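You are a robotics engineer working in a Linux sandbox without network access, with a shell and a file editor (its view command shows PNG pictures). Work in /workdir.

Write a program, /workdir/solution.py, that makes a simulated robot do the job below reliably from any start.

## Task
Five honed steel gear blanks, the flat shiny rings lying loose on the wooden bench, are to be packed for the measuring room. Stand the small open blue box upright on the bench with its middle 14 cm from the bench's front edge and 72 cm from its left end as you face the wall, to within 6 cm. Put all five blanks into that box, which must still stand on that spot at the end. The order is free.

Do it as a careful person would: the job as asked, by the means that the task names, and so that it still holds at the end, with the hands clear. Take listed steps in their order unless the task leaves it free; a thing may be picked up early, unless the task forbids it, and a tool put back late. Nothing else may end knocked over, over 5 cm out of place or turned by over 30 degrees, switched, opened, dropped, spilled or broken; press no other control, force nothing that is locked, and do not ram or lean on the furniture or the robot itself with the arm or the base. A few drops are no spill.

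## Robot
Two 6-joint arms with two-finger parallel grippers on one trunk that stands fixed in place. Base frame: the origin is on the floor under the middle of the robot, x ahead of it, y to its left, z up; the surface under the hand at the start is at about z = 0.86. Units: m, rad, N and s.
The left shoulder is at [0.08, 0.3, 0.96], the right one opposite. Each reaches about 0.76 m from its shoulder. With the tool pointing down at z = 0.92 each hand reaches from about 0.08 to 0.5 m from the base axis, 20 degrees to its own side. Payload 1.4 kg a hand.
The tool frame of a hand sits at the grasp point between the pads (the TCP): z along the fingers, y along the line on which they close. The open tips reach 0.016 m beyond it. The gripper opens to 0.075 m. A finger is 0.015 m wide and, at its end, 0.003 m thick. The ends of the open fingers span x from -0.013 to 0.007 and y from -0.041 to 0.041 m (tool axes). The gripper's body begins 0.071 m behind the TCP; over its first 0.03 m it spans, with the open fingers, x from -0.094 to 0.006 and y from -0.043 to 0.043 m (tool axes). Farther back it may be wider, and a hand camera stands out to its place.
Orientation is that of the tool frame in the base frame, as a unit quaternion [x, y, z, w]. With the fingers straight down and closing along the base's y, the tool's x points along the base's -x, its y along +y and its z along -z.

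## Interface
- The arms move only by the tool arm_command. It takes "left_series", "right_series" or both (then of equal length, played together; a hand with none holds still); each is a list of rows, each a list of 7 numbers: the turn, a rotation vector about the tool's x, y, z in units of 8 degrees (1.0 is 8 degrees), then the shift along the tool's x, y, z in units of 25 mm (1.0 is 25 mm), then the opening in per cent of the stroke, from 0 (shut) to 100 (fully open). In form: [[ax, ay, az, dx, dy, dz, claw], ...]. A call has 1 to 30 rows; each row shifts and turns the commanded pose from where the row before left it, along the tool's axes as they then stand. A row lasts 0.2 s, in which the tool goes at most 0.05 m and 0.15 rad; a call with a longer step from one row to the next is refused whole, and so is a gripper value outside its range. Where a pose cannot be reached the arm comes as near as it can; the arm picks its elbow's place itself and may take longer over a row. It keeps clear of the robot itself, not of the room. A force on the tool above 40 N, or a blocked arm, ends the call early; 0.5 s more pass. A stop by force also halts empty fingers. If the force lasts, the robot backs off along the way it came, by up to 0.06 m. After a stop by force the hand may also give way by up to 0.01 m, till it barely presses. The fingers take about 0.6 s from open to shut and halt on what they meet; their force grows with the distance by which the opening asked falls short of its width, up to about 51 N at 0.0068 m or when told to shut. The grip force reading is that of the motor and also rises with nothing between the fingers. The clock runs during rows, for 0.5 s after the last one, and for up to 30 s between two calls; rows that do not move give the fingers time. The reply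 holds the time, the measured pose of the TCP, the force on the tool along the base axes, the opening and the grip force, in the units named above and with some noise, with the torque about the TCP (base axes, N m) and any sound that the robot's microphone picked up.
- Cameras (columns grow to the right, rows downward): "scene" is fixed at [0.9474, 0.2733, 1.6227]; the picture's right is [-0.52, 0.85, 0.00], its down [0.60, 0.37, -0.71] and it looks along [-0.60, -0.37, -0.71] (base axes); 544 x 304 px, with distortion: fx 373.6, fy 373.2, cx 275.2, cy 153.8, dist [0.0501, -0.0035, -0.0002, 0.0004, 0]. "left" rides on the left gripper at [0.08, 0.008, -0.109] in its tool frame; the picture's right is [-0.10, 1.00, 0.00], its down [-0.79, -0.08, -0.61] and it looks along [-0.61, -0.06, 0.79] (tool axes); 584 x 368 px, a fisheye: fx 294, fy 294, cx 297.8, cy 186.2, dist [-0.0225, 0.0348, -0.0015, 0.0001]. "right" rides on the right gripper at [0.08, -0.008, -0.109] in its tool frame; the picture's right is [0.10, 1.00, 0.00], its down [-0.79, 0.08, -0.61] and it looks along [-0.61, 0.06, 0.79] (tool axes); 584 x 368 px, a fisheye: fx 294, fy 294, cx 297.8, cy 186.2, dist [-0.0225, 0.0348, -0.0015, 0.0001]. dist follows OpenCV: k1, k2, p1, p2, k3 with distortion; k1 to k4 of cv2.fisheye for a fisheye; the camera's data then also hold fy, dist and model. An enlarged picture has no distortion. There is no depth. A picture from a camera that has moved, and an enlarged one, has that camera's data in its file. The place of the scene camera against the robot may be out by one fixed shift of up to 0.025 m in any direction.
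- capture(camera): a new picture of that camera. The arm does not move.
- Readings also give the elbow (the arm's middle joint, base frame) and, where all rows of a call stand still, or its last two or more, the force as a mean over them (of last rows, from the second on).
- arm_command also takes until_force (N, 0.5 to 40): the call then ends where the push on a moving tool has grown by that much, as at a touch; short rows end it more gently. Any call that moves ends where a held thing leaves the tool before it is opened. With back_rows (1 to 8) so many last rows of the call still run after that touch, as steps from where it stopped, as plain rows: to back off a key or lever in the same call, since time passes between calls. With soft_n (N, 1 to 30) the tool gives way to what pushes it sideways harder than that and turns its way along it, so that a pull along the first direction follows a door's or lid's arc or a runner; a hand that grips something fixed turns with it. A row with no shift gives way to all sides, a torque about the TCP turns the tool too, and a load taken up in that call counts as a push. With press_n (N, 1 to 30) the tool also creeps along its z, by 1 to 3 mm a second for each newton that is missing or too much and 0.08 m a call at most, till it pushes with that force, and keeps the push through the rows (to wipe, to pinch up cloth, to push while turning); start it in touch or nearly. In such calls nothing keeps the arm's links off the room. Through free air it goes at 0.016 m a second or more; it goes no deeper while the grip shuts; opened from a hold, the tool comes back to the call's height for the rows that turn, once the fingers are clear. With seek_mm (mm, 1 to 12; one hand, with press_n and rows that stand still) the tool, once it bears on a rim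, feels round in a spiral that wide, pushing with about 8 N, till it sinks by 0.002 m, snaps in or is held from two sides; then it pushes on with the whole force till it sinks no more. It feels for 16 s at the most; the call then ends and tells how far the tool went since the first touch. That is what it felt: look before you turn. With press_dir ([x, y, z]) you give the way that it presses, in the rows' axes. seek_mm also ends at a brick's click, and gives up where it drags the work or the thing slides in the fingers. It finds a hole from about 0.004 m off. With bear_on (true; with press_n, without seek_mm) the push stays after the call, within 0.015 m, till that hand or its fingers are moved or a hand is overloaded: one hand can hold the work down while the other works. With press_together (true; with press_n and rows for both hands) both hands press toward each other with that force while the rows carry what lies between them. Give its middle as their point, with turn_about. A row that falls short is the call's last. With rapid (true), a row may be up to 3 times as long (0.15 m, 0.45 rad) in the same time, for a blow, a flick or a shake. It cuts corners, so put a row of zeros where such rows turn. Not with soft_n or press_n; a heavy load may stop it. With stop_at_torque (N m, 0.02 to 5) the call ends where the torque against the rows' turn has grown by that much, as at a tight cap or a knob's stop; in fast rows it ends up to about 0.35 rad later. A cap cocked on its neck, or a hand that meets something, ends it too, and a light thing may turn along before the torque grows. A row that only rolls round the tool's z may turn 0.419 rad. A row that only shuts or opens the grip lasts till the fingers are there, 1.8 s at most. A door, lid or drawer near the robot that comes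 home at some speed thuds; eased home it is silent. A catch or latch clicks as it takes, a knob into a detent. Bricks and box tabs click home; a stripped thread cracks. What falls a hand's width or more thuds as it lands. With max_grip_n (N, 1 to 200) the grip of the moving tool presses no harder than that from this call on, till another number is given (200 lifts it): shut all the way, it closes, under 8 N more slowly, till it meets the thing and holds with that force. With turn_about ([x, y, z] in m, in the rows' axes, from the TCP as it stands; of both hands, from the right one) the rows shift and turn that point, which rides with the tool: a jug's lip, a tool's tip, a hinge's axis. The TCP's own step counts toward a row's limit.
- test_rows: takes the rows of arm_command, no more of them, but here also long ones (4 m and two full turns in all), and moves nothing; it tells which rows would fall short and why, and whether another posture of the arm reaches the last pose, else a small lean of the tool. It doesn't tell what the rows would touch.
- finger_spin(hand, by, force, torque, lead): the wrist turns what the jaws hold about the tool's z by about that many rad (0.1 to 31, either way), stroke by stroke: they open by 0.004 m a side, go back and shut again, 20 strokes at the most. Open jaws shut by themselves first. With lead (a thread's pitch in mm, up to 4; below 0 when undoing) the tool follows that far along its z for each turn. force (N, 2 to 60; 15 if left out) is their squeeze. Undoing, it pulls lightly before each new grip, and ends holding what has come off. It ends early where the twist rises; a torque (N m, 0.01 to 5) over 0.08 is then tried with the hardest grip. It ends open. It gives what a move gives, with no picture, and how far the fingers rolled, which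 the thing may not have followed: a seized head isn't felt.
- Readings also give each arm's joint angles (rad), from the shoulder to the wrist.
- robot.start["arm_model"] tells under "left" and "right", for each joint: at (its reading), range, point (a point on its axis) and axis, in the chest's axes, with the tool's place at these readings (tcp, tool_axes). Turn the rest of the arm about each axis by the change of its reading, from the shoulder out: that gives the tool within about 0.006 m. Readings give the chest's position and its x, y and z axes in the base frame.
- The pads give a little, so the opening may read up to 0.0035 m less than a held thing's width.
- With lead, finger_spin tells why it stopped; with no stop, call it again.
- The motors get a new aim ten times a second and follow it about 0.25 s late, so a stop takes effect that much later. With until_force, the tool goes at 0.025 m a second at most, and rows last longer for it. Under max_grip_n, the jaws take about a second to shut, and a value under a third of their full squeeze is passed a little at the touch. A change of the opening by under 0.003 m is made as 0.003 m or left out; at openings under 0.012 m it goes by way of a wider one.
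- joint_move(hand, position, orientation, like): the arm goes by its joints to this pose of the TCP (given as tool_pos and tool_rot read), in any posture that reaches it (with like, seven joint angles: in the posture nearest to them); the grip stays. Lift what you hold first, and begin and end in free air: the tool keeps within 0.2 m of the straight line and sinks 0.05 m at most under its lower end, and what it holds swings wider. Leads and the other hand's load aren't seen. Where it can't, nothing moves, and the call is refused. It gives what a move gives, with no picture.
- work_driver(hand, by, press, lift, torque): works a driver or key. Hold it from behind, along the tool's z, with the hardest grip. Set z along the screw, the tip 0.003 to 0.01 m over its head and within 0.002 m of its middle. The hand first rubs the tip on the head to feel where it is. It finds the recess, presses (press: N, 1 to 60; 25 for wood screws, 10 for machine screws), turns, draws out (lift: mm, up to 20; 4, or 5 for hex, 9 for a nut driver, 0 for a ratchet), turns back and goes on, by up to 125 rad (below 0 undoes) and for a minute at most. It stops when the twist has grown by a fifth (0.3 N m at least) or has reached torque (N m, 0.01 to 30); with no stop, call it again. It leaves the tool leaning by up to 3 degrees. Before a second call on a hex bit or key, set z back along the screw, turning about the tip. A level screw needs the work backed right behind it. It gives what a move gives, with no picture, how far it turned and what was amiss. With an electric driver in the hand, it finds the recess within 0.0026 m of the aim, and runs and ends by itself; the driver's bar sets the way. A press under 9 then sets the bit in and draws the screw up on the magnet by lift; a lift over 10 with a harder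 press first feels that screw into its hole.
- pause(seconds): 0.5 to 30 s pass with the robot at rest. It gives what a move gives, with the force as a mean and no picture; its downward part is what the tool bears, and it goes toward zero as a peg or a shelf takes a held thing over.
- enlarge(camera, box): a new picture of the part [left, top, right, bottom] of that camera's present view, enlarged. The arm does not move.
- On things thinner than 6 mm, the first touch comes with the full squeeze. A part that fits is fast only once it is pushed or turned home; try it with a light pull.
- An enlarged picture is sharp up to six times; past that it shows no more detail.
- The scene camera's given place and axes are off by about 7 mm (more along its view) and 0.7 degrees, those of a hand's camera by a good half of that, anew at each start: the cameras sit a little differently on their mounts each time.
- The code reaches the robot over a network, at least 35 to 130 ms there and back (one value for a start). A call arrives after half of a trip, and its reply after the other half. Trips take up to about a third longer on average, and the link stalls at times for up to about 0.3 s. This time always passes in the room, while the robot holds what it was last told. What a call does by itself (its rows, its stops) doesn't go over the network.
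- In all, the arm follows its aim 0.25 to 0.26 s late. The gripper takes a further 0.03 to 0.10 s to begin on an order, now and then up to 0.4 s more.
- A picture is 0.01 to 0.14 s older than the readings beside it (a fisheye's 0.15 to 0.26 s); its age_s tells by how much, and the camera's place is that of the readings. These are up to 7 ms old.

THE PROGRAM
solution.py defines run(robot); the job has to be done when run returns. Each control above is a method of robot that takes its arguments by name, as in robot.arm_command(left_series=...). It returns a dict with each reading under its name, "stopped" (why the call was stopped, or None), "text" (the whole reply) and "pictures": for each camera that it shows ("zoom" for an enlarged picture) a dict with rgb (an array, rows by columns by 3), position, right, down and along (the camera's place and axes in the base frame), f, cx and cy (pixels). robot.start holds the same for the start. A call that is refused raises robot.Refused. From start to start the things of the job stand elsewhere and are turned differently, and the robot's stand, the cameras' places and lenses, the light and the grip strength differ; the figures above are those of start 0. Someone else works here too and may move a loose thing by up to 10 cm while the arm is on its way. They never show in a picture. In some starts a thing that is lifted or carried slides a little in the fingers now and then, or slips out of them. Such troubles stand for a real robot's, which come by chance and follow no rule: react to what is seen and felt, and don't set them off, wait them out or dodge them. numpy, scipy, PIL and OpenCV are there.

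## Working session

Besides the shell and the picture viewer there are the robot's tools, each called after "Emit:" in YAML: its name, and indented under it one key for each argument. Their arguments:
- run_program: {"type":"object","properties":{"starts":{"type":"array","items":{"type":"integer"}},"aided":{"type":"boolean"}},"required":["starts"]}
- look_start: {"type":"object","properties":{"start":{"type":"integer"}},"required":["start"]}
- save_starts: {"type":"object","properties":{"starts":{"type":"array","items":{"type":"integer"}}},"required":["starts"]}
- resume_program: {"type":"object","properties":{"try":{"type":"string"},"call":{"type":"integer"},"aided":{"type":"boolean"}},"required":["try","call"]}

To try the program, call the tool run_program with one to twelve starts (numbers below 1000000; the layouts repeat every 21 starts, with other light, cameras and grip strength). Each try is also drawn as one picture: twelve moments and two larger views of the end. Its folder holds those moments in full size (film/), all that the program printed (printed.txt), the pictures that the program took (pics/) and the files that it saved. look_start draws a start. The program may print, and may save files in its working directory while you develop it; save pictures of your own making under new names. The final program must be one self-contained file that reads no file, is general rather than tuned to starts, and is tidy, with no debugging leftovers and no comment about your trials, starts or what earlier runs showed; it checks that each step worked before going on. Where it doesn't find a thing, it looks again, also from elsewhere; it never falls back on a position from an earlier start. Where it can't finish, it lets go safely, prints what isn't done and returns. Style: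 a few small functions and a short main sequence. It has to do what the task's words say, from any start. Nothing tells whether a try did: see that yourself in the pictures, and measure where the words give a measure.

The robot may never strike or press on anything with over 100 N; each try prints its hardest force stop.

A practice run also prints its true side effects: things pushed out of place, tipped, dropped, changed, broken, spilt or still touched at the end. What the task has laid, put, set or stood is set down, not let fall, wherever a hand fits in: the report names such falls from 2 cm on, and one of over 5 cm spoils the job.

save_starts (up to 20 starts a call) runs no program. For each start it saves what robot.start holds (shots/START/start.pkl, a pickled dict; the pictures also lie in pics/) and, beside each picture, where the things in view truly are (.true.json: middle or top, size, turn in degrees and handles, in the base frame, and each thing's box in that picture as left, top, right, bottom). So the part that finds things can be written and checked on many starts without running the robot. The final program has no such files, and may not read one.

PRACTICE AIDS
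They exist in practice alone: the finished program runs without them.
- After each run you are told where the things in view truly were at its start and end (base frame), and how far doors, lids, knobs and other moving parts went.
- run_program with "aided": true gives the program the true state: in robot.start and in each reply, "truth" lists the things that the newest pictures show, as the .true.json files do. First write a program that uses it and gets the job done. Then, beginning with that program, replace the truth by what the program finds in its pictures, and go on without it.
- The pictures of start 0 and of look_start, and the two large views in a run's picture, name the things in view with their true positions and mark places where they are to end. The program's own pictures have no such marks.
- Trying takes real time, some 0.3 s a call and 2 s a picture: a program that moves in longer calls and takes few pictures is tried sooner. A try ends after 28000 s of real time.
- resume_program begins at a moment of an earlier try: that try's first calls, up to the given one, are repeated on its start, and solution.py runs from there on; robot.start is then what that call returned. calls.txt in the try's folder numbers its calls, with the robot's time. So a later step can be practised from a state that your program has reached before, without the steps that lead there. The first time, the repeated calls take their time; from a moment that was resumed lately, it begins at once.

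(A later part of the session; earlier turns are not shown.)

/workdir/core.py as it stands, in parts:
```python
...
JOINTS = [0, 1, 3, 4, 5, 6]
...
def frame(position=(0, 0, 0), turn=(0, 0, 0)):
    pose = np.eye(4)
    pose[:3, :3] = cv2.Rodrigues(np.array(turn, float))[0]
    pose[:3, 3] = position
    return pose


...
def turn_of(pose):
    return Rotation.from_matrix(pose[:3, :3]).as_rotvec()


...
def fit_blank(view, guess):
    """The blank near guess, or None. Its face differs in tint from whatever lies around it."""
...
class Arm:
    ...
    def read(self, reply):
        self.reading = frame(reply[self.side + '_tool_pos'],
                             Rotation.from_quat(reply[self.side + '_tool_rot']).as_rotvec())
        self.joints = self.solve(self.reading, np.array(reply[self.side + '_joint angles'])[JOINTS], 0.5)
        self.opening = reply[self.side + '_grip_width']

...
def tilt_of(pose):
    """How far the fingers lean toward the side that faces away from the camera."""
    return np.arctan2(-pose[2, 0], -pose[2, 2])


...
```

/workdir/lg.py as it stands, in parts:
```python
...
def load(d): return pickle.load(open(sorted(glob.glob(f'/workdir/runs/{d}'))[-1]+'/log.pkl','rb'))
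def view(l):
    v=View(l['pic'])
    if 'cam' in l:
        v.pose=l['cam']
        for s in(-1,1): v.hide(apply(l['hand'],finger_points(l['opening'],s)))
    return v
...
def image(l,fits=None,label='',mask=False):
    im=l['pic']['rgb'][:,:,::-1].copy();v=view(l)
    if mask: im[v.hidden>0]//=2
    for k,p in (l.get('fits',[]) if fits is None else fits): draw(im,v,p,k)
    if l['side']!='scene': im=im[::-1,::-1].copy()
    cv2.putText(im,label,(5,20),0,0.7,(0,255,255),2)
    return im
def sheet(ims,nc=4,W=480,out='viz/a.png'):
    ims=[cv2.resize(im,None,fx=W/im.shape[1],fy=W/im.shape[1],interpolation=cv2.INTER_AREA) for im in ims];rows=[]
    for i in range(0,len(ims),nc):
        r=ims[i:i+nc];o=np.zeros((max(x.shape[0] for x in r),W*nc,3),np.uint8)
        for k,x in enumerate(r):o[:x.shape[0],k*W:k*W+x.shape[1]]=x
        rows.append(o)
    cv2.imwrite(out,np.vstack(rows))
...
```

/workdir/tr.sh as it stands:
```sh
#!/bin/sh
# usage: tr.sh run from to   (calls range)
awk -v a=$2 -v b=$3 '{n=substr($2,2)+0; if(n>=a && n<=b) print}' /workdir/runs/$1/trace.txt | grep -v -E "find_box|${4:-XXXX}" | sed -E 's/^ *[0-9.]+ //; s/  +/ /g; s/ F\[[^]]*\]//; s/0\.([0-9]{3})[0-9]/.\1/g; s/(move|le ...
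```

View /workdir/viz/a.png

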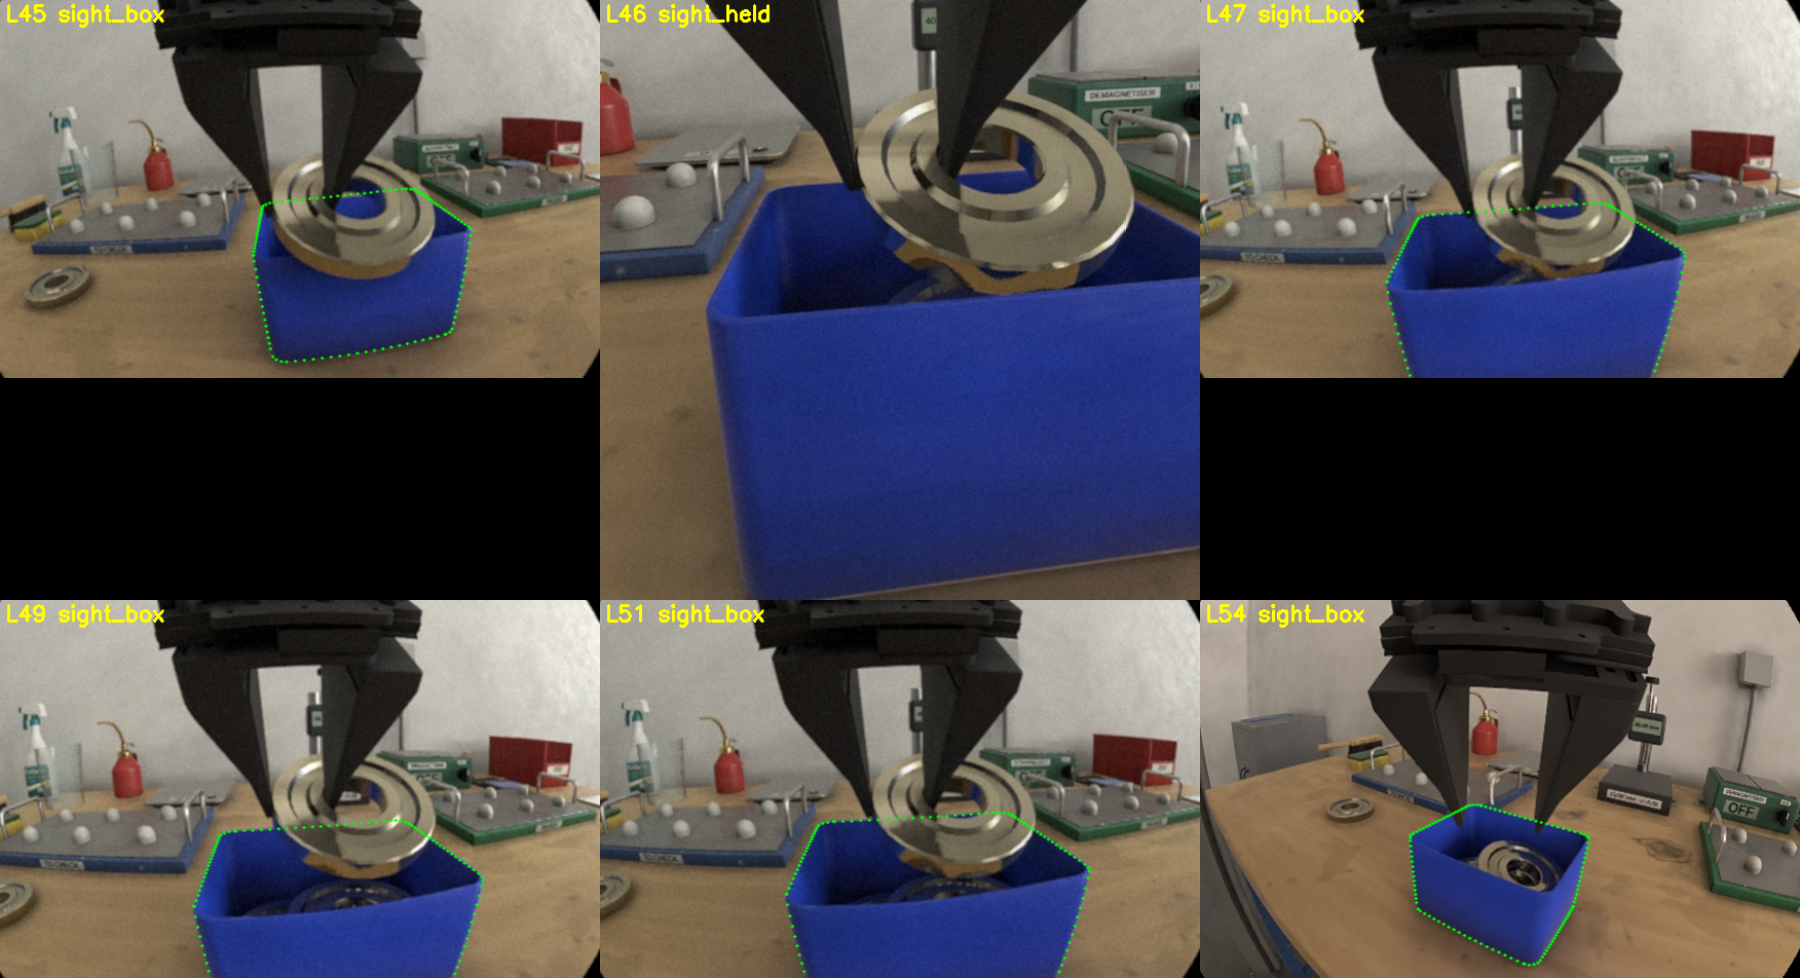

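```bash
cd /workdir && cat > jl.py <<'EOF'
from core import *
import pickle,sys
np.set_printoptions(precision=3,suppress=True,linewidth=200)
J=pickle.load(open(f'/workdir/runs/{sys.argv[1]}/joints.pkl','rb'))
for j in J:
    if int(sys.argv[2])<=j['call']<=int(sys.argv[3]):
        c,r=j['command'],j['reading']
        print(j['call'],j['side'][0],j['rows'],'cmd',c[:3,3],'r-c',((r-c)[:3,3]*1000).round(0),np.degrees(turn_of(r@inv(c))).round(1),'q',np.array(j['raw'])[JOINTS].round(2),'F',j['force'])
EOF
python jl.py 011_start13 188 197; python jl.py 011_start13 226 266; python - <<'EOF'
import pickle
s=pickle.load(open('/workdir/shots/13/start.pkl','rb'))
print(s['arm_model']['left']['range'])
EOF
```

```text
189 l 3 cmd [ 0.554 -0.043  1.003] r-c [-10.   6. -26.] [ 3.4  4.  -0.4] q [0.66 0.9  0.66 0.92 1.91 0.54] F [7.7, -7.4, 0.1]
190 l 2 cmd [ 0.546 -0.047  0.999] r-c [ -8.  10. -23.] [ 3.   4.  -0.1] q [0.67 0.9  0.65 0.95 1.9  0.55] F [-5.9, 5.7, -6.2]
191 l 4 cmd [ 0.551 -0.045  0.981] r-c [-10.   8. -22.] [ 2.8  4.1 -1. ] q [0.67 0.92 0.68 0.92 1.91 0.55] F [1.3, -1.1, -2.2]
192 l 4 cmd [ 0.551 -0.046  0.971] r-c [-10.   9. -23.] [ 3.2  3.8 -0.5] q [0.67 0.96 0.63 0.95 1.91 0.56] F [-6.9, 6.3, -6.1]
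193 l 4 cmd [ 0.551 -0.048  0.952] r-c [-10.  10. -21.] [ 3.2  3.4 -0.4] q [0.67 0.97 0.68 0.91 1.91 0.56] F [-12.6, 10.9, -5.7]
194 l 4 cmd [ 0.55  -0.048  0.942] r-c [ -9.   9. -20.] [ 3.   3.5 -0.3] q [0.67 1.02 0.6  0.96 1.91 0.57] F [-6.7, 5.6, -4.6]
195 l 4 cmd [ 0.551 -0.042  0.923] r-c [-7.  3. -6.] [ 1.6  1.8 -0.6] q [0.67 1.01 0.65 0.92 1.91 0.57] F [-7.2, 5.7, -3.4]
196 l 2 cmd [ 0.544 -0.038  0.917] r-c [-1. -0.  0.] [ 0.2 -0.1 -0.3] q [0.67 1.01 0.66 0.91 1.92 0.56] F [11.0, -8.8, 3.8]
197 l 3 cmd [ 0.544 -0.038  0.917] r-c [-1. -1. -0.] [ 0.2 -0.  -0.3] q [0.67 1.01 0.66 0.91 1.92 0.56] F [0.0, 0.3, -0.3]
226 l 2 cmd [ 0.543 -0.044  1.022] r-c [ -8.   8. -43.] [ 4.1  5.8 -0.3] q [0.69 0.88 0.69 0.93 1.96 0.55] F [6.8, -3.8, -2.2]
231 l 3 cmd [ 0.552 -0.04   1.002] r-c [-10.   5. -18.] [ 2.8  3.3 -0.2] q [0.68 0.9  0.63 0.96 1.95 0.55] F [-7.3, 5.3, -5.2]
232 l 2 cmd [ 0.546 -0.043  1.012] r-c [ -9.   8. -40.] [ 4.3  5.2 -0.2] q [0.68 0.9  0.67 0.93 1.94 0.54] F [6.5, -4.7, -2.6]
233 l 2 cmd [ 0.552 -0.038  1.   ] r-c [-13.   6. -22.] [ 3.   4.1 -1. ] q [0.68 0.9  0.65 0.95 1.95 0.55] F [3.6, -2.6, -0.9]
234 l 4 cmd [ 0.549 -0.047  0.981] r-c [ -9.   9. -18.] [ 3.1  3.4 -0.4] q [0.68 0.92 0.66 0.93 1.94 0.55] F [0.7, -0.7, -2.0]
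235 l 4 cmd [ 0.553 -0.038  0.971] r-c [-11.   5. -21.] [ 2.7  3.8 -1. ] q [0.67 0.96 0.63 0.95 1.95 0.55] F [-4.1, 2.6, -3.8]
236 l 4 cmd [ 0.546 -0.046  0.974] r-c [ -7.   9. -29.] [ 3.4  4.  -0.3] q [0.68 0.91 0.75 0.87 1.94 0.56] F [7.8, -5.6, -0.1]
237 l 6 cmd [ 0.544 -0.044  1.018] r-c [ -8.   7. -28.] [ 3.4  4.5 -0.1] q [0.68 0.9  0.61 0.98 1.94 0.54] F [1.8, -0.7, -2.8]
238 l 3 cmd [ 0.553 -0.037  0.988] r-c [-12.   3. -18.] [ 2.2  3.8 -0.9] q [0.68 0.9  0.68 0.92 1.94 0.54] F [-0.1, -0.4, -2.5]
239 l 2 cmd [ 0.545 -0.042  1.029] r-c [ -8.   7. -40.] [ 4.3  5.4 -0.7] q [0.68 0.88 0.64 0.96 1.94 0.54] F [-1.3, 0.8, -7.4]
240 l 2 cmd [ 0.552 -0.039  0.999] r-c [-11.   5. -19.] [ 2.7  3.8 -1. ] q [0.68 0.89 0.66 0.93 1.95 0.54] F [-4.9, 3.3, -3.7]
241 l 2 cmd [ 0.545 -0.042  1.029] r-c [ -9.   8. -39.] [ 4.7  5.5 -0.3] q [0.68 0.89 0.62 0.97 1.94 0.54] F [-1.0, 0.8, -5.6]
246 l 4 cmd [ 0.554 -0.039  0.99 ] r-c [-13.   6. -19.] [ 2.9  4.  -1.1] q [0.67 0.88 0.7  0.91 1.94 0.55] F [-4.9, 4.6, -3.9]
247 l 2 cmd [ 0.549 -0.045  0.999] r-c [ -9.   9. -24.] [ 2.7  4.2 -0.2] q [0.68 0.91 0.64 0.95 1.95 0.54] F [-7.1, 6.0, -7.4]
248 l 4 cmd [ 0.55  -0.039  0.979] r-c [-11.   7. -21.] [ 3.1  3.9 -0.7] q [0.67 0.94 0.64 0.96 1.94 0.55] F [-6.7, 4.8, -6.1]
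249 l 4 cmd [ 0.55  -0.046  0.967] r-c [ -8.   8. -21.] [ 2.6  3.6 -0.6] q [0.68 0.95 0.68 0.91 1.95 0.56] F [9.2, -7.6, 2.5]
250 l 4 cmd [ 0.55  -0.04   0.952] r-c [-7.  4. -9.] [ 1.7  1.9 -0.8] q [0.67 0.93 0.72 0.88 1.94 0.56] F [5.4, -4.5, 3.0]
251 l 6 cmd [ 0.548 -0.038  1.019] r-c [ -8.   5. -30.] [ 3.3  4.7 -0.4] q [0.67 0.91 0.59 0.99 1.94 0.55] F [8.5, -8.5, -0.1]
252 l 2 cmd [ 0.551 -0.041  1.012] r-c [ -9.   7. -38.] [ 3.7  5.4 -0.8] q [0.67 0.89 0.69 0.9  1.94 0.54] F [12.4, -10.7, -0.4]
253 l 3 cmd [ 0.548 -0.045  1.004] r-c [ -9.   9. -23.] [ 2.9  4.2 -0.6] q [0.68 0.91 0.62 0.97 1.95 0.55] F [-3.4, 2.7, -4.4]
258 l 3 cmd [ 0.549 -0.042  0.993] r-c [ -9.   7. -21.] [ 2.8  3.7 -0.4] q [0.68 0.9  0.66 0.93 1.94 0.54] F [2.0, -2.8, -1.3]
259 l 2 cmd [ 0.548 -0.044  1.002] r-c [-10.   9. -28.] [ 3.3  4.5 -0.8] q [0.68 0.9  0.65 0.94 1.95 0.55] F [-6.1, 5.0, -5.7]
260 l 4 cmd [ 0.552 -0.041  0.987] r-c [-11.   7. -21.] [ 3.2  3.6 -0.7] q [0.68 0.93 0.64 0.95 1.95 0.56] F [-5.4, 4.2, -5.4]
261 l 4 cmd [ 0.546 -0.045  0.968] r-c [ -9.   9. -20.] [ 2.9  3.7 -0.3] q [0.68 0.96 0.64 0.96 1.94 0.56] F [-5.8, 4.9, -5.3]
262 l 4 cmd [ 0.554 -0.04   0.955] r-c [-11.   3. -13.] [ 1.8  3.3 -1.1] q [0.68 0.94 0.7  0.89 1.95 0.56] F [-8.9, 6.8, -4.5]
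263 l 4 cmd [ 0.548 -0.043  0.941] r-c [-6.  4. -0.] [ 0.4  1.6 -0.4] q [0.68 0.94 0.72 0.87 1.95 0.56] F [5.0, -4.2, 4.6]
264 l 2 cmd [ 0.542 -0.04   0.941] r-c [-0.  0.  0.] [-0.1  0.2  0.1] q [0.68 0.94 0.71 0.88 1.95 0.56] F [4.5, -3.5, 1.7]
265 l 3 cmd [ 0.542 -0.04   0.941] r-c [-0.  0. -0.] [-0.   0.2  0.1] q [0.68 0.94 0.71 0.88 1.95 0.56] F [0.0, 0.8, 0.0]
266 l 8 cmd [ 0.54  -0.04   1.002] r-c [  0.   1. -10.] [0.7 1.  0.4] q [0.68 0.88 0.65 0.92 1.94 0.53] F [-1.7, 2.0, -2.4]
[[-2.58309, 3.01942], [-1.53589, 2.05949], [0.0, 0.0], [0.03491, 3.05433], [-1.53589, 1.53589], [0.03491, 3.10669], [-2.05949, 2.05949]]
```

```bash
cd /workdir && python - <<'EOF'
from lg import *
L=load('011_start13')
ims=[]
for i in (39,47,48,49,50,51,53,54):
    im=image(L[i],fits=[])
    if not L[i]['part']: im=im[150:368,150:520]
    ims.append(np.clip(255*(im/255.)**0.6,0,255).astype(np.uint8))
    t=L[i].get('truth')
    if t: print(i,[(x['name'][-5:],x.get('middle')) for x in t if 'blank' in x['name'] or 'box' in x['name']])
sheet(ims,4,480)
EOF
```

```text
39 [('e box', None), ('blank', None), ('blank', None), ('blank', None), ('blank', None), ('blank', None)]
47 [('e box', None), ('blank', None), ('blank', None), ('blank', None), ('blank', None), ('blank', None)]
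48 [('e box', None), ('blank', None), ('blank', None), ('blank', None), ('blank', None), ('blank', None)]
49 [('e box', None), ('blank', None), ('blank', None), ('blank', None), ('blank', None), ('blank', None)]
50 [('e box', None), ('blank', None), ('blank', None), ('blank', None), ('blank', None), ('blank', None)]
51 [('e box', None), ('blank', None), ('blank', None), ('blank', None), ('blank', None), ('blank', None)]
53 [('e box', None), ('blank', None), ('blank', None), ('blank', None), ('blank', None)]
54 [('e box', None), ('blank', None), ('blank', None), ('blank', None), ('blank', None)]
```

View /workdir/viz/a.png

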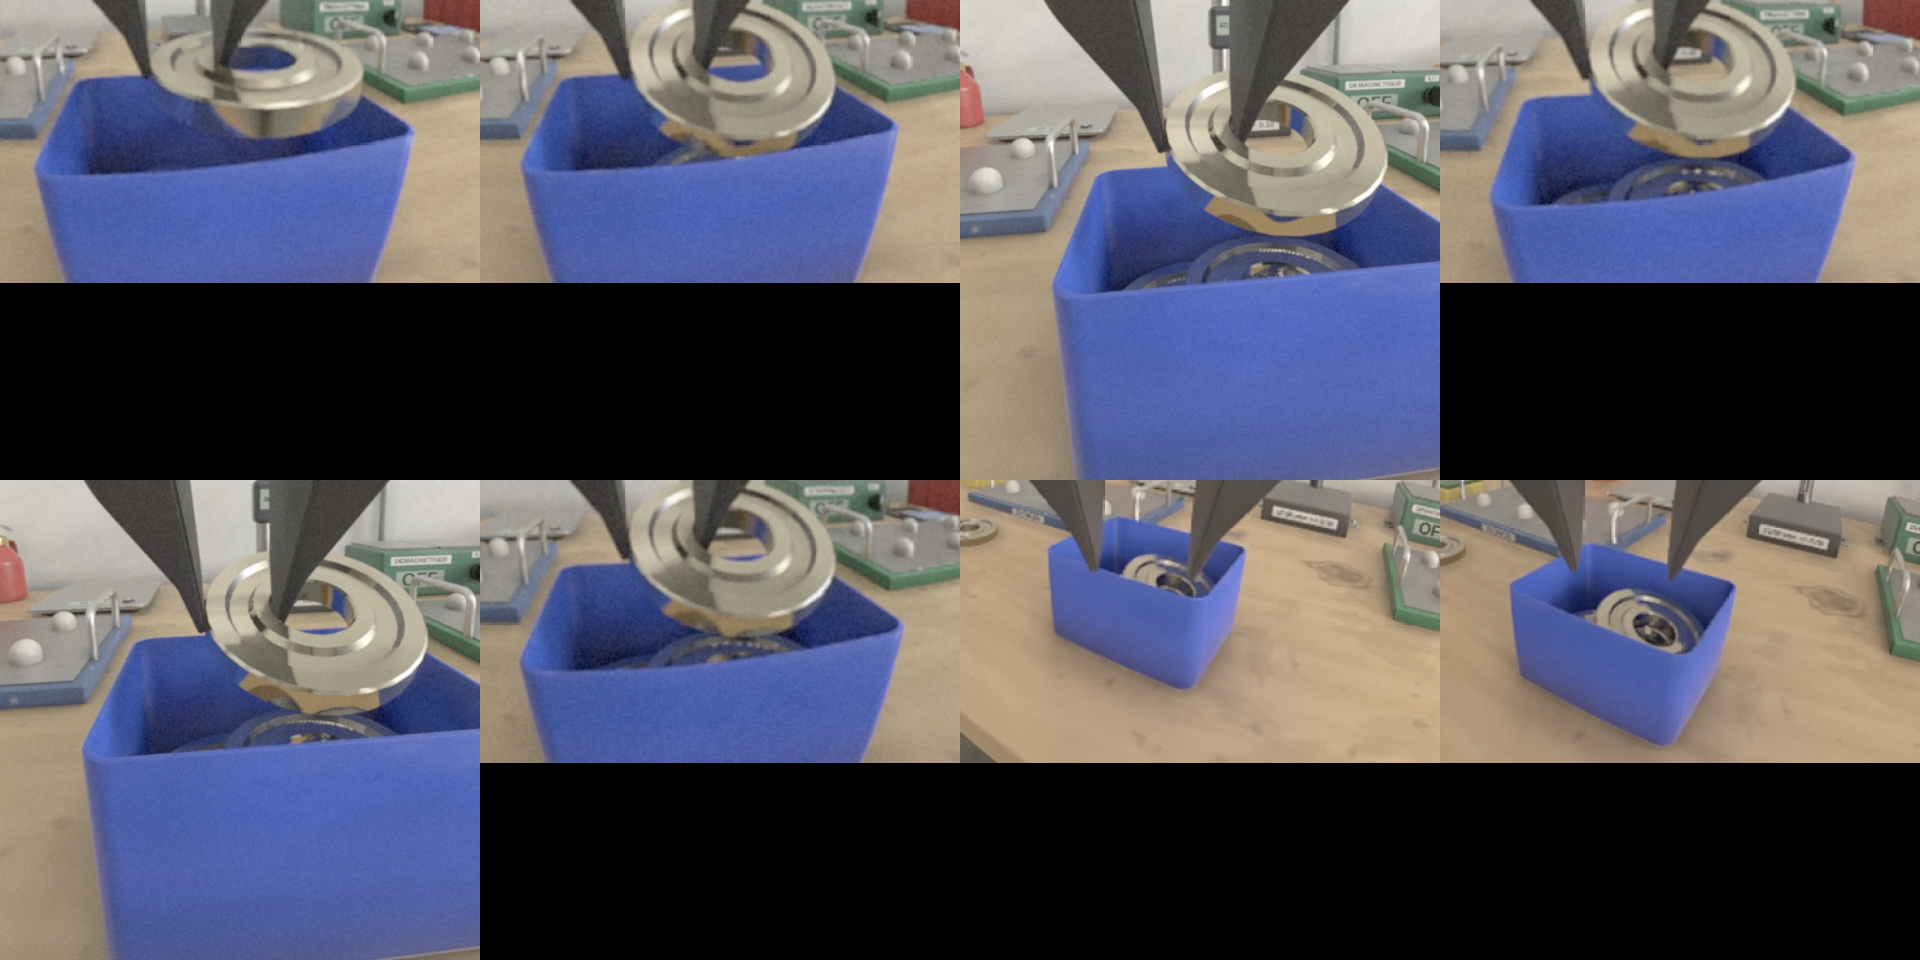

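```bash
cd /workdir && cat > t_held.py <<'EOF'
from lg import *
import glob
ims=[]
for d in sorted(glob.glob('runs/011_*')):
    L=load(d[5:])
    for i,l in enumerate(L):
        if l['tag']!='sight_held': continue
        v=view(l);res=[]
        for sw in (0,-0.2,0.2,-0.4,0.4):
            g=l['hand']@frame((0,0,0.008),(0,sw,0))@frame((0,0,-0.008))@l['held']
            v.score=0;p=fit_blank(v,g)
            res.append((v.score,p))
        s,p=max(res,key=lambda r:r[0])
        h=None if p is None else inv(l['hand'])@p
        print(d[9:],i,np.array([r[0] for r in res]).round(2),None if h is None else ((h[:3,3]*1000).round(0),round(np.degrees(tilt_of(inv(h))-tilt_of(inv(l['held']))),1)))
EOF
python t_held.py
```

```text
start13 20 [0.57 0.34 0.38 0.26 0.23] (array([-2., 29., 10.]), np.float64(-0.6))
start13 22 [0.78 0.75 0.71 0.64 0.73] (array([-2., 29., 10.]), np.float64(0.2))
start13 28 [0.82 0.83 0.82 0.83 0.34] (array([-2., 29., 10.]), np.float64(0.1))
start13 30 [0.75 0.63 0.77 0.39 0.74] (array([-1., 29., 10.]), np.float64(0.1))
start13 36 [0.84 0.78 0.84 0.23 0.29] (array([ -2., -29.,  10.]), np.float64(-0.2))
start13 38 [0.77 0.74 0.26 0.74 0.25] (array([  1., -29.,  13.]), np.float64(-3.9))
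start13 44 [0.72 0.38 0.76 0.27 0.31] (array([ -1., -29.,   9.]), np.float64(-0.5))
start13 46 [0.24 0.7  0.28 0.74 0.22] (array([ -1., -29.,  14.]), np.float64(-24.6))
start13 48 [0.24 0.74 0.23 0.81 0.23] (array([ -1., -29.,  14.]), np.float64(-24.2))
start13 50 [0.2  0.79 0.21 0.8  0.28] (array([ -1., -29.,  14.]), np.float64(-23.8))
start2 20 [0.9  0.87 0.87 0.87 0.57] (array([-1., 28.,  9.]), np.float64(-0.3))
start2 22 [0.7  0.65 0.71 0.32 0.7 ] (array([-2., 28.,  9.]), np.float64(-0.1))
start2 35 [0.89 0.9  0.86 0.83 0.21] (array([ -2., -28.,  10.]), np.float64(-1.2))
start2 37 [0.82 0.8  0.79 0.28 0.82] (array([ -2., -28.,  10.]), np.float64(-0.3))
start2 43 [0.77 0.45 0.78 0.39 0.76] (array([ -1., -28.,   9.]), np.float64(0.1))
start2 45 [0.79 0.83 0.79 0.82 0.79] (array([ -2., -29.,  10.]), np.float64(-2.7))
start2 51 [0.74 0.43 0.74 0.35 0.22] (array([ -1., -28.,   9.]), np.float64(-0.4))
start2 53 [0.82 0.8  0.82 0.77 0.79] (array([ -2., -28.,  10.]), np.float64(-0.3))
start2 59 [0.8  0.8  0.76 0.38 0.75] (array([ -2., -28.,  10.]), np.float64(-0.3))
start2 61 [0.75 0.75 0.69 0.72 0.18] (array([ -2., -28.,  10.]), np.float64(-0.1))
start7 27 [0.64 0.48 0.54 0.37 0.22] (array([ -3., -28.,  12.]), np.float64(-1.5))
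start7 29 [0.85 0.85 0.81 0.31 0.81] (array([ -2., -29.,  10.]), np.float64(-0.1))
start7 31 [0.85 0.85 0.83 0.3  0.27] (array([ -2., -28.,  10.]), np.float64(-0.1))
start7 51 [0.76 0.47 0.75 0.36 0.29] (array([-2., 28., 11.]), np.float64(-0.1))
start7 53 [0.75 0.36 0.72 0.3  0.7 ] (array([-2., 28., 10.]), np.float64(0.3))
start7 59 [0.89 0.91 0.89 0.9  0.33] (array([-1., 28.,  9.]), np.float64(-0.4))
start7 61 [0.6  0.35 0.57 0.28 0.09] (array([-1., 28.,  9.]), np.float64(-0.1))
start7 67 [0.76 0.45 0.76 0.35 0.08] (array([-1., 28., 10.]), np.float64(-3.3))
start7 69 [0.7  0.69 0.66 0.26 0.18] (array([-1., 28.,  9.]), np.float64(0.1))
start7 75 [0.89 0.91 0.93 0.14 0.44] (array([ -3., -28.,  11.]), np.float64(-0.3))
start7 77 [0.74 0.77 0.73 0.34 0.26] (array([ -2., -29.,  11.]), np.float64(-3.0))
start8 25 [0.67 0.67 0.32 0.7  0.14] (array([-3., 29., 12.]), np.float64(-7.9))
start8 27 [0.75 0.68 0.75 0.61 0.43] (array([-2., 28., 11.]), np.float64(0.7))
start8 42 [0.81 0.86 0.83 0.74 0.32] (array([-2., 28., 10.]), np.float64(-3.3))
start8 44 [0.74 0.75 0.73 0.69 0.73] (array([-2., 28., 10.]), np.float64(-0.8))
start8 50 [0.77 0.75 0.74 0.75 0.36] (array([-3., 29., 10.]), np.float64(-0.6))
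start8 52 [0.66 0.68 0.68 0.64 0.7 ] (array([-2., 29.,  9.]), np.float64(1.0))
start8 59 [0.69 0.62 0.68 0.34 0.26] (array([-2., 28., 10.]), np.float64(-6.3))
start8 61 [0.68 0.69 0.69 0.29 0.17] (array([-0., 29., 13.]), np.float64(-0.8))
start8 67 [0.82 0.82 0.81 0.33 0.22] (array([ -0., -29.,   9.]), np.float64(-1.5))
start8 69 [0.68 0.36 0.68 0.34 0.23] (array([ -1., -29.,   9.]), np.float64(-0.6))
```

```bash
cd /workdir && ./tr.sh 011_start7 39 142 "look|relax"
```

```text
#39 survey ([.442 .175 .872 y-0.0 n0.0,0.0], [.426 -.157 .872 y-0.0 n0.0,0.0], [.552 .125 .872 y-0.0 n0.0,0.0], [.599 -.230 .872 y-0.0 n0.0,0.0], [.623 .242 .872 y-0.0 n0
#39 plan_box (right, (-.081, 1.1170, -1), 3.1416)
#39 BEGIN carry_box (right, [.735 -.074 .860 y85.4 n0.0,0.0], (-.081, 1.1170, -1), [.529 .000], 3.1416, False)
#40 move <.553 -.135 1.0100 y18.4 t33.0 r0.0> miss [ 0. -0.4 -1.9] 0.3 w.030
#42 level_by [.734 -.070 .859 y85.2 n0.2,0.5] lean [-3.6 -2.3] rise .009
#43 move <.706 -.115 .985 y-4.8 t64.0 r0.0> miss [-0.9 0. -0.2] 0.3 w.030
#44 move <.706 -.115 .982 y-4.8 t64.0 r0.0> miss [-0.3 0.6 -1.4] 0.1 w.030
#46 level_by [.741 -.064 .859 y86.6 n-0.2,-0.4] lean [-4. -2.] rise .009
#47 move <.712 -.112 .937 y-3.5 t64.0 r0.0> miss [ 0. -1.3 0.5] 0.3 w.030
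#48 grip w.002 f59.3
#50 move <.713 -.114 .967 y-3.3 t63.9 r-0.3> miss [-0.7 -0.4 2.4] 0.2 w.002
#51 move <.668 -.114 .967 y-3.3 t63.9 r-0.3> miss [-1.5 1. 2.2] 0.2 w.002
#52 move <.580 -.024 .967 y90.1 t63.9 r-0.3> miss [-1.3 1.5 1. ] 2.5 w.002
#53 move <.580 -.024 .954 y90.1 t63.9 r-0.3> miss [-1.4 -2. 1. ] 1.8 w.002
#54 move <.580 -.024 .941 y90.1 t63.9 r-0.3> miss [-1.7 2.4 12.5] 1.4 w.002
#54 lower .016
#56 grip w.011 f0.0
#57 move <.578 -.022 .985 y89.2 t65.3 r-0.2> miss [ 1.6 -0.2 4. ] 2.2 w.011
#57 set_down None
#57 carry_box None
#58 move <.300 -.330 1.0800 y8.6 t34.0 r0.0> miss [-0.9 1.1 -0.8] 0.3 w.011
#58 BEGIN inspect_box (., (left, right), [.735 -.074 .860 y85.4 n0.0,0.0])
#60 move <.441 .075 1.0100 y-30.5 t33.0 r0.0> miss [ 0.7 0.6 -0.5] 0.5 w.075
#63 move <.455 .048 1.0100 y-32.4 t33.0 r0.0> miss [-0.1 -0.1 -0.6] 0.4 w.075
#65 level_by [.539 -.005 .871 y0.7 n-2.6,0.2] lean [-1.3 2.3] rise -.007
#65 inspect_box (left, [.533 -.004 .860 y0.7 n0.0,0.0])
#66 move <.300 .330 1.0800 y-8.6 t34.0 r0.0> miss [0.2 0.8 0.7] 0.4 w.075
#70 survey ([.433 .173 .872 y-0.0 n0.0,0.0], [.426 -.157 .872 y-0.0 n0.0,0.0], [.534 .128 .872 y-0.0 n0.0,0.0], [.600 -.230 .872 y-0.0 n0.0,0.0], [.609 .241 .872 y-0.0 n0
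#70 plan_pick (left, [.433 .173 .872 y-0.0 n0.0,0.0], (-.164, .471, 1))
#70 BEGIN pick_blank (left, [.433 .173 .872 y-0.0 n0.0,0.0], (-.164, .471, 1), .389)
#71 move <.432 .200 .985 y-9.4 t27.0 r0.0> miss [ 0.2 -0.1 0.2] 0.2 w.046
#73 level_by [.437 .160 .867 y0.0 n-2.0,-0.2] lean [-1.9 4.2] rise -.003
#74 move <.432 .187 .908 y-9.4 t27.0 r0.0> miss [-0.7 -0.5 0.7] 0.2 w.046
#76 level_by [.434 .159 .872 y0.0 n0.2,0.1] lean [-1.8 4.1] rise -.004
#80 move <.433 .186 .878 y-9.4 t27.0 r0.0> miss [ 0.5 -0.9 1.6] 0.4 w.045
#81 grip w.026 f58.7
#82 TEXT time: 131.2 | left joints allow a turn about the tool's z of: [2.269, -1.92] | stopped in row 7 (left hand): the held thing left the tool; the commanded pose is 
#82 FAILED move stopped in row 7 (left hand): the held thing left the tool; the commanded pose is now the measured one
#82 FAILED pick_blank stopped in row 7 (left hand): the held thing left the tool; the commanded pose is now the measured one
#84 grip w.010 f0.0
#85 move <.432 .185 .985 y-9.5 t26.9 r-0.3> miss [-0.6 -0.1 -1.1] 0.4 w.010
#86 move <.300 .330 1.0800 y-8.6 t34.0 r0.0> miss [-0.3 -0.7 1.4] 0.2 w.010
#86 BEGIN inspect_box (., (left, right), [.533 -.004 .860 y0.7 n0.0,0.0])
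#88 move <.441 .075 1.0100 y-30.5 t33.0 r0.0> miss [ 1.8 -0.5 -0.5] 0.2 w.010
#91 move <.445 .050 1.0100 y-32.9 t33.0 r0.0> miss [-0.7 -0.3 -1.9] 0.5 w.010
#93 level_by [.529 -.003 .861 y0.6 n1.0,-0.2] lean [-1.3 3.2] rise -.007
#93 inspect_box (left, [.532 -.003 .860 y0.6 n0.0,0.0])
#94 move <.300 .330 1.0800 y-8.6 t34.0 r0.0> miss [-0.9 0.2 2.2] 0.5 w.010
#98 survey ([.422 .170 .872 y-0.0 n0.0,0.0], [.426 -.157 .872 y-0.0 n0.0,0.0], [.530 .128 .872 y-0.0 n0.0,0.0], [.602 .242 .872 y-0.0 n0.0,0.0], [.599 -.230 .872 y-0.0 n0
#98 plan_pick (left, [.530 .128 .872 y-0.0 n0.0,0.0], (-.175, .471, 1))
#98 BEGIN pick_blank (left, [.530 .128 .872 y-0.0 n0.0,0.0], (-.175, .471, 1), .389)
#99 move <.530 .155 .985 y-10.0 t27.0 r0.0> miss [-0.3 0.6 -0.6] 0.2 w.046
#101 level_by [.540 .114 .871 y0.0 n0.3,0.6] lean [-0.7 3.1] rise -.006
#102 move <.540 .142 .908 y-10.0 t27.0 r0.0> miss [-0.4 -0.9 -0.8] 0.4 w.046
#104 level_by [.540 .114 .870 y0.0 n-0.8,-0.4] lean [-1.3 3.7] rise -.005
#107 move <.539 .140 .878 y-10.0 t27.0 r0.0> miss [-0.1 0.6 1.3] 0.2 w.046
#108 grip w.027 f59.1
#110 move <.540 .141 .909 y-9.9 t27.3 r0.0> miss [-0.5 1.9 -2.9] 0.7 w.027
#112 sight_held in hand [-0.003 -.028 .012] world [.543 .113 .896 y-0.2 n-1.1,-0.5]
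#112 pick_blank None
#112 BEGIN stack_blank (left, [.532 -.003 .860 y0.6 n0.0,0.0], 0)
#113 move <.539 .143 .985 y-10.1 t26.8 r0.3> miss [ 2.2 -0.9 -2.8] 0.4 w.027
#114 move <.473 .007 .985 y0.6 t25.8 r0.0> miss [1.5 1.8 0.1] 1.4 w.027
#116 level_by [.530 -.003 .861 y0.3 n-0.4,0.4] lean [-1.1 4.2] rise -.006
#117 move <.521 .008 .977 y0.2 t25.8 r0.0> miss [-0.3 1.9 -1.3] 3.6 w.027
#119 sight_held in hand [-.001 -.028 0.01 ] world [.527 -.017 .968 y9.9 n-3.2,0.9]
#121 level_by [.531 .001 .862 y0.3 n0.0,0.3] lean [-0.8 4.3] rise -.008
#122 move <.526 .012 .969 y0.3 t26.0 r0.0> miss [-1.5 1. -1.5] 2.4 w.027
#123 move <.526 .012 .953 y0.3 t26.0 r0.0> miss [ 1.1 -0.1 -3.3] 1.1 w.027
#124 move <.526 .012 .936 y0.3 t26.0 r0.0> miss [-2.4 -0.6 -8. ] 1.1 w.027
#125 move <.526 .012 .914 y0.3 t26.0 r0.0> miss [ 0.7 1.6 13.5] 1.3 w.027
#125 lower .044
#126 move <.526 .014 .977 y0.7 t27.0 r-0.7> miss [ 0.5 0.1 -2.5] 2.4 w.027
#127 move <.526 .012 .977 y0.3 t26.0 r0.0> miss [-1.4 -0.4 0.5] 4.1 w.027
#129 sight_held in hand [-.001 -.028 .010] world [.530 -.016 .970 y9.2 n-3.5,1.5]
#131 level_by [.530 -.000 .861 y0.3 n0.1,-0.5] lean [-1.2 4. ] rise -.009
#132 move <.524 .009 .969 y0.3 t25.8 r0.0> miss [ 0.1 -0.6 2.4] 3.7 w.027
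#133 move <.524 .009 .957 y0.3 t25.8 r0.0> miss [-2.5 1.7 -5.6] 1.6 w.027
#134 move <.524 .009 .937 y0.3 t25.8 r0.0> miss [ 4.6 -1.2 6. ] 1.7 w.027
#135 move <.524 .009 .929 y0.3 t25.8 r0.0> miss [-1.4 -0.6 -3.4] 0.4 w.027
#136 move <.524 .009 .912 y0.3 t25.8 r0.0> miss [0.4 1.8 1.5] 0.2 w.027
#137 move <.524 .009 .899 y0.3 t25.8 r0.0> miss [-1.8 -0.8 0.2] 0.6 w.027
#138 move <.524 .009 .886 y0.3 t25.8 r0.0> miss [-0.1 0.6 1.1] 0.4 w.027
#139 move <.524 .009 .873 y0.3 t25.8 r0.0> miss [ 0. -1.7 8.3] 0.5 w.027
#140 move <.524 .009 .867 y0.3 t25.8 r0.0> miss [ 1.6 0.4 13.1] 0.9 w.027
#140 lower -.002
#142 grip w.036 f0.0
```

```bash
cd /workdir && cat > picks.py <<'EOF'
import re,sys,glob
for d in sorted(glob.glob(f'/workdir/runs/{sys.argv[1]}*')):
    T=open(d+'/trace.txt').read().split('\n');cur=None
    for i,l in enumerate(T):
        if 'BEGIN pick_blank' in l: cur=re.search(r'\((left|right).*\(([^)]*)\)',l).groups()
        if cur and ' grip w' in l:
            miss=re.search(r'miss (\[[^]]*\] \S+) F(\[[^]]*\])',T[i-1]).groups()
            nxt=next(x for x in T[i:] if 'sight_held' in x or 'FAILED' in x)
            out=re.search(r'in hand (\[[^]]*\]).* n(\S+)\]',nxt)
            print(d.split('_')[-1],l.split()[1],cur[0][0],cur[1][8:].replace(' ',''),re.sub(' +',' ',miss[0]),'Fz',miss[1].split(',')[-1][:-1],' '.join(l.split()[3:]),(re.sub(' +',' ',out.group(1)),out.group(2)) if out else nxt[nxt.find('FAILED'):][12:45]);cur=None
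EOF
python picks.py 011; python picks.py 010 | grep -c .;  grep -h "left the tool" runs/010*/trace.txt runs/009*/trace.txt | grep TEXT | sed -E 's/.*(#[0-9]+).*(stopped in row [0-9]+).*/\1 \2/' | tr '\n' ';'
```

```text
start13 #87 r 0.4712,-1 [0.4 0. 1.6] 0.2 Fz  7.6 w0.0252 f56.8 ('[-0.002 0.0288 0.0103]', '-0.6,0.4')
start13 #134 r 0.4712,-1 [0.6 0.1 2.7] 0.4 Fz  2.1 w0.0252 f57.2 ('[-0.0016 0.0286 0.0095]', '0.8,0.8')
start13 #173 l 0.6632,1 [-0.3 -0.3 1. ] 0.3 Fz  1.8 w0.0264 f56.4 ('[-0.002 -0.0293 0.0105]', '-0.3,-0.2')
start13 #214 l 0.6632,1 [0.7 0.4 1.3] 0.3 Fz  3.5 w0.0278 f56.8 ('[-0.0018 -0.0291 0.01 ]', '-0.6,-0.6')
start2 #83 r 0.4712,-1 [-0.4 -0.9 2. ] 0.4 Fz  4.3 w0.0283 f52.6 ('[-0.0012 0.028 0.0095]', '-0.4,0.7')
start2 #123 r 0.4712,-1 [-0.2 0.7 1.7] 0.2 Fz  8.6 w0.0283 f52.4 stopped in row 7 (right hand): th
start2 #148 l 0.4712,1 [ 0.5 -0. 1. ] 0.4 Fz  4.3 w0.0281 f52.1 ('[-0.0018 -0.0279 0.0095]', '-0.8,0.1')
start2 #188 l 0.4712,1 [ 0.3 -0.1 1.3] 0.3 Fz  6.7 w0.0285 f51.2 ('[-0.0014 -0.0281 0.0091]', '-0.5,0.2')
start2 #225 l 0.4712,1 [-0.5 -0.5 1.1] 0.2 Fz  3.2 w0.0285 f51.5 ('[-0.0013 -0.0279 0.0086]', '-0.2,-0.5')
start2 #263 r 0.4712,1 [ 0.8 -0.1 2.1] 0.3 Fz  6.6 w0.0283 f52.1 ('[-0.0021 -0.0277 0.0104]', '-0.4,-0.0')
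start7 #81 l 0.4712,1 [ 0.5 -0.9 1.6] 0.4 Fz  7.1 w0.0264 f58.7 stopped in row 7 (left hand): the
start7 #108 l 0.4712,1 [-0.1 0.6 1.3] 0.2 Fz  2.6 w0.0279 f59.1 ('[-0.003 -0.0285 0.0124]', '-1.1,-0.5')
start7 #157 l 0.4712,1 [ 0.3 -0. 1.4] 0.3 Fz  0.6 w0.0254 f59.0 stopped in row 6 (left hand): the
start7 #185 r 0.4712,-1 [-0.1 1.1 2.2] 0.3 Fz  2.6 w0.0270 f58.9 stopped in row 6 (right hand): th
start7 #213 r 0.4712,-1 [-0.3 0.2 2.7] 0.4 Fz  9.6 w0.0274 f58.8 ('[-0.0024 0.0284 0.011 ]', '-0.4,0.2')
start7 #256 l 0.5585,-1 [ 0.5 -0.7 0.9] 0.4 Fz  1.2 w0.0257 f58.6 ('[-0.0012 0.0279 0.0091]', '-0.2,-0.0')
start7 #295 l 0.5585,-1 [-1.4 -0. 1.5] 0.1 Fz  7.1 w0.0261 f57.9 ('[-0.0014 0.0284 0.0097]', '-3.3,0.6')
start7 #335 r 0.6632,1 [1.3 0.1 1.2] 0.5 Fz  4.8 w0.0277 f58.9 ('[-0.0034 -0.0283 0.0113]', '-0.0,0.0')
start8 #100 r 0.3840,-1 [-0. 0.2 2.9] 0.3 Fz  13.0 w0.0266 f56.7 ('[-0.0025 0.0285 0.0115]', '-6.7,0.1')
start8 #165 r 0.3840,-1 [0.5 0.5 1.2] 0.4 Fz  0.5 w0.0271 f57.4 ('[-0.0018 0.028 0.0096]', '-2.0,0.6')
start8 #206 r 0.3840,-1 [-0.5 -0.1 2. ] 0.4 Fz  4.4 w0.0254 f56.4 ('[-0.0028 0.0286 0.0103]', '-0.7,0.6')
start8 #251 r 0.6632,-1 [-0.2 1.7 1.3] 0.5 Fz  0.5 w0.0264 f56.8 ('[-0.0017 0.0281 0.0104]', '-5.3,-2.3')
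start8 #294 l 0.6632,1 [ 1.1 -0.6 1.3] 0.2 Fz  3.8 w0.0276 f57.4 ('[-0.0001 -0.029 0.0088]', '-1.6,-0.3')
0
#107 stopped in row 8;#168 stopped in row 2;#272 stopped in row 8;#348 stopped in row 7;#283 stopped in row 1;#469 stopped in row 11;
```

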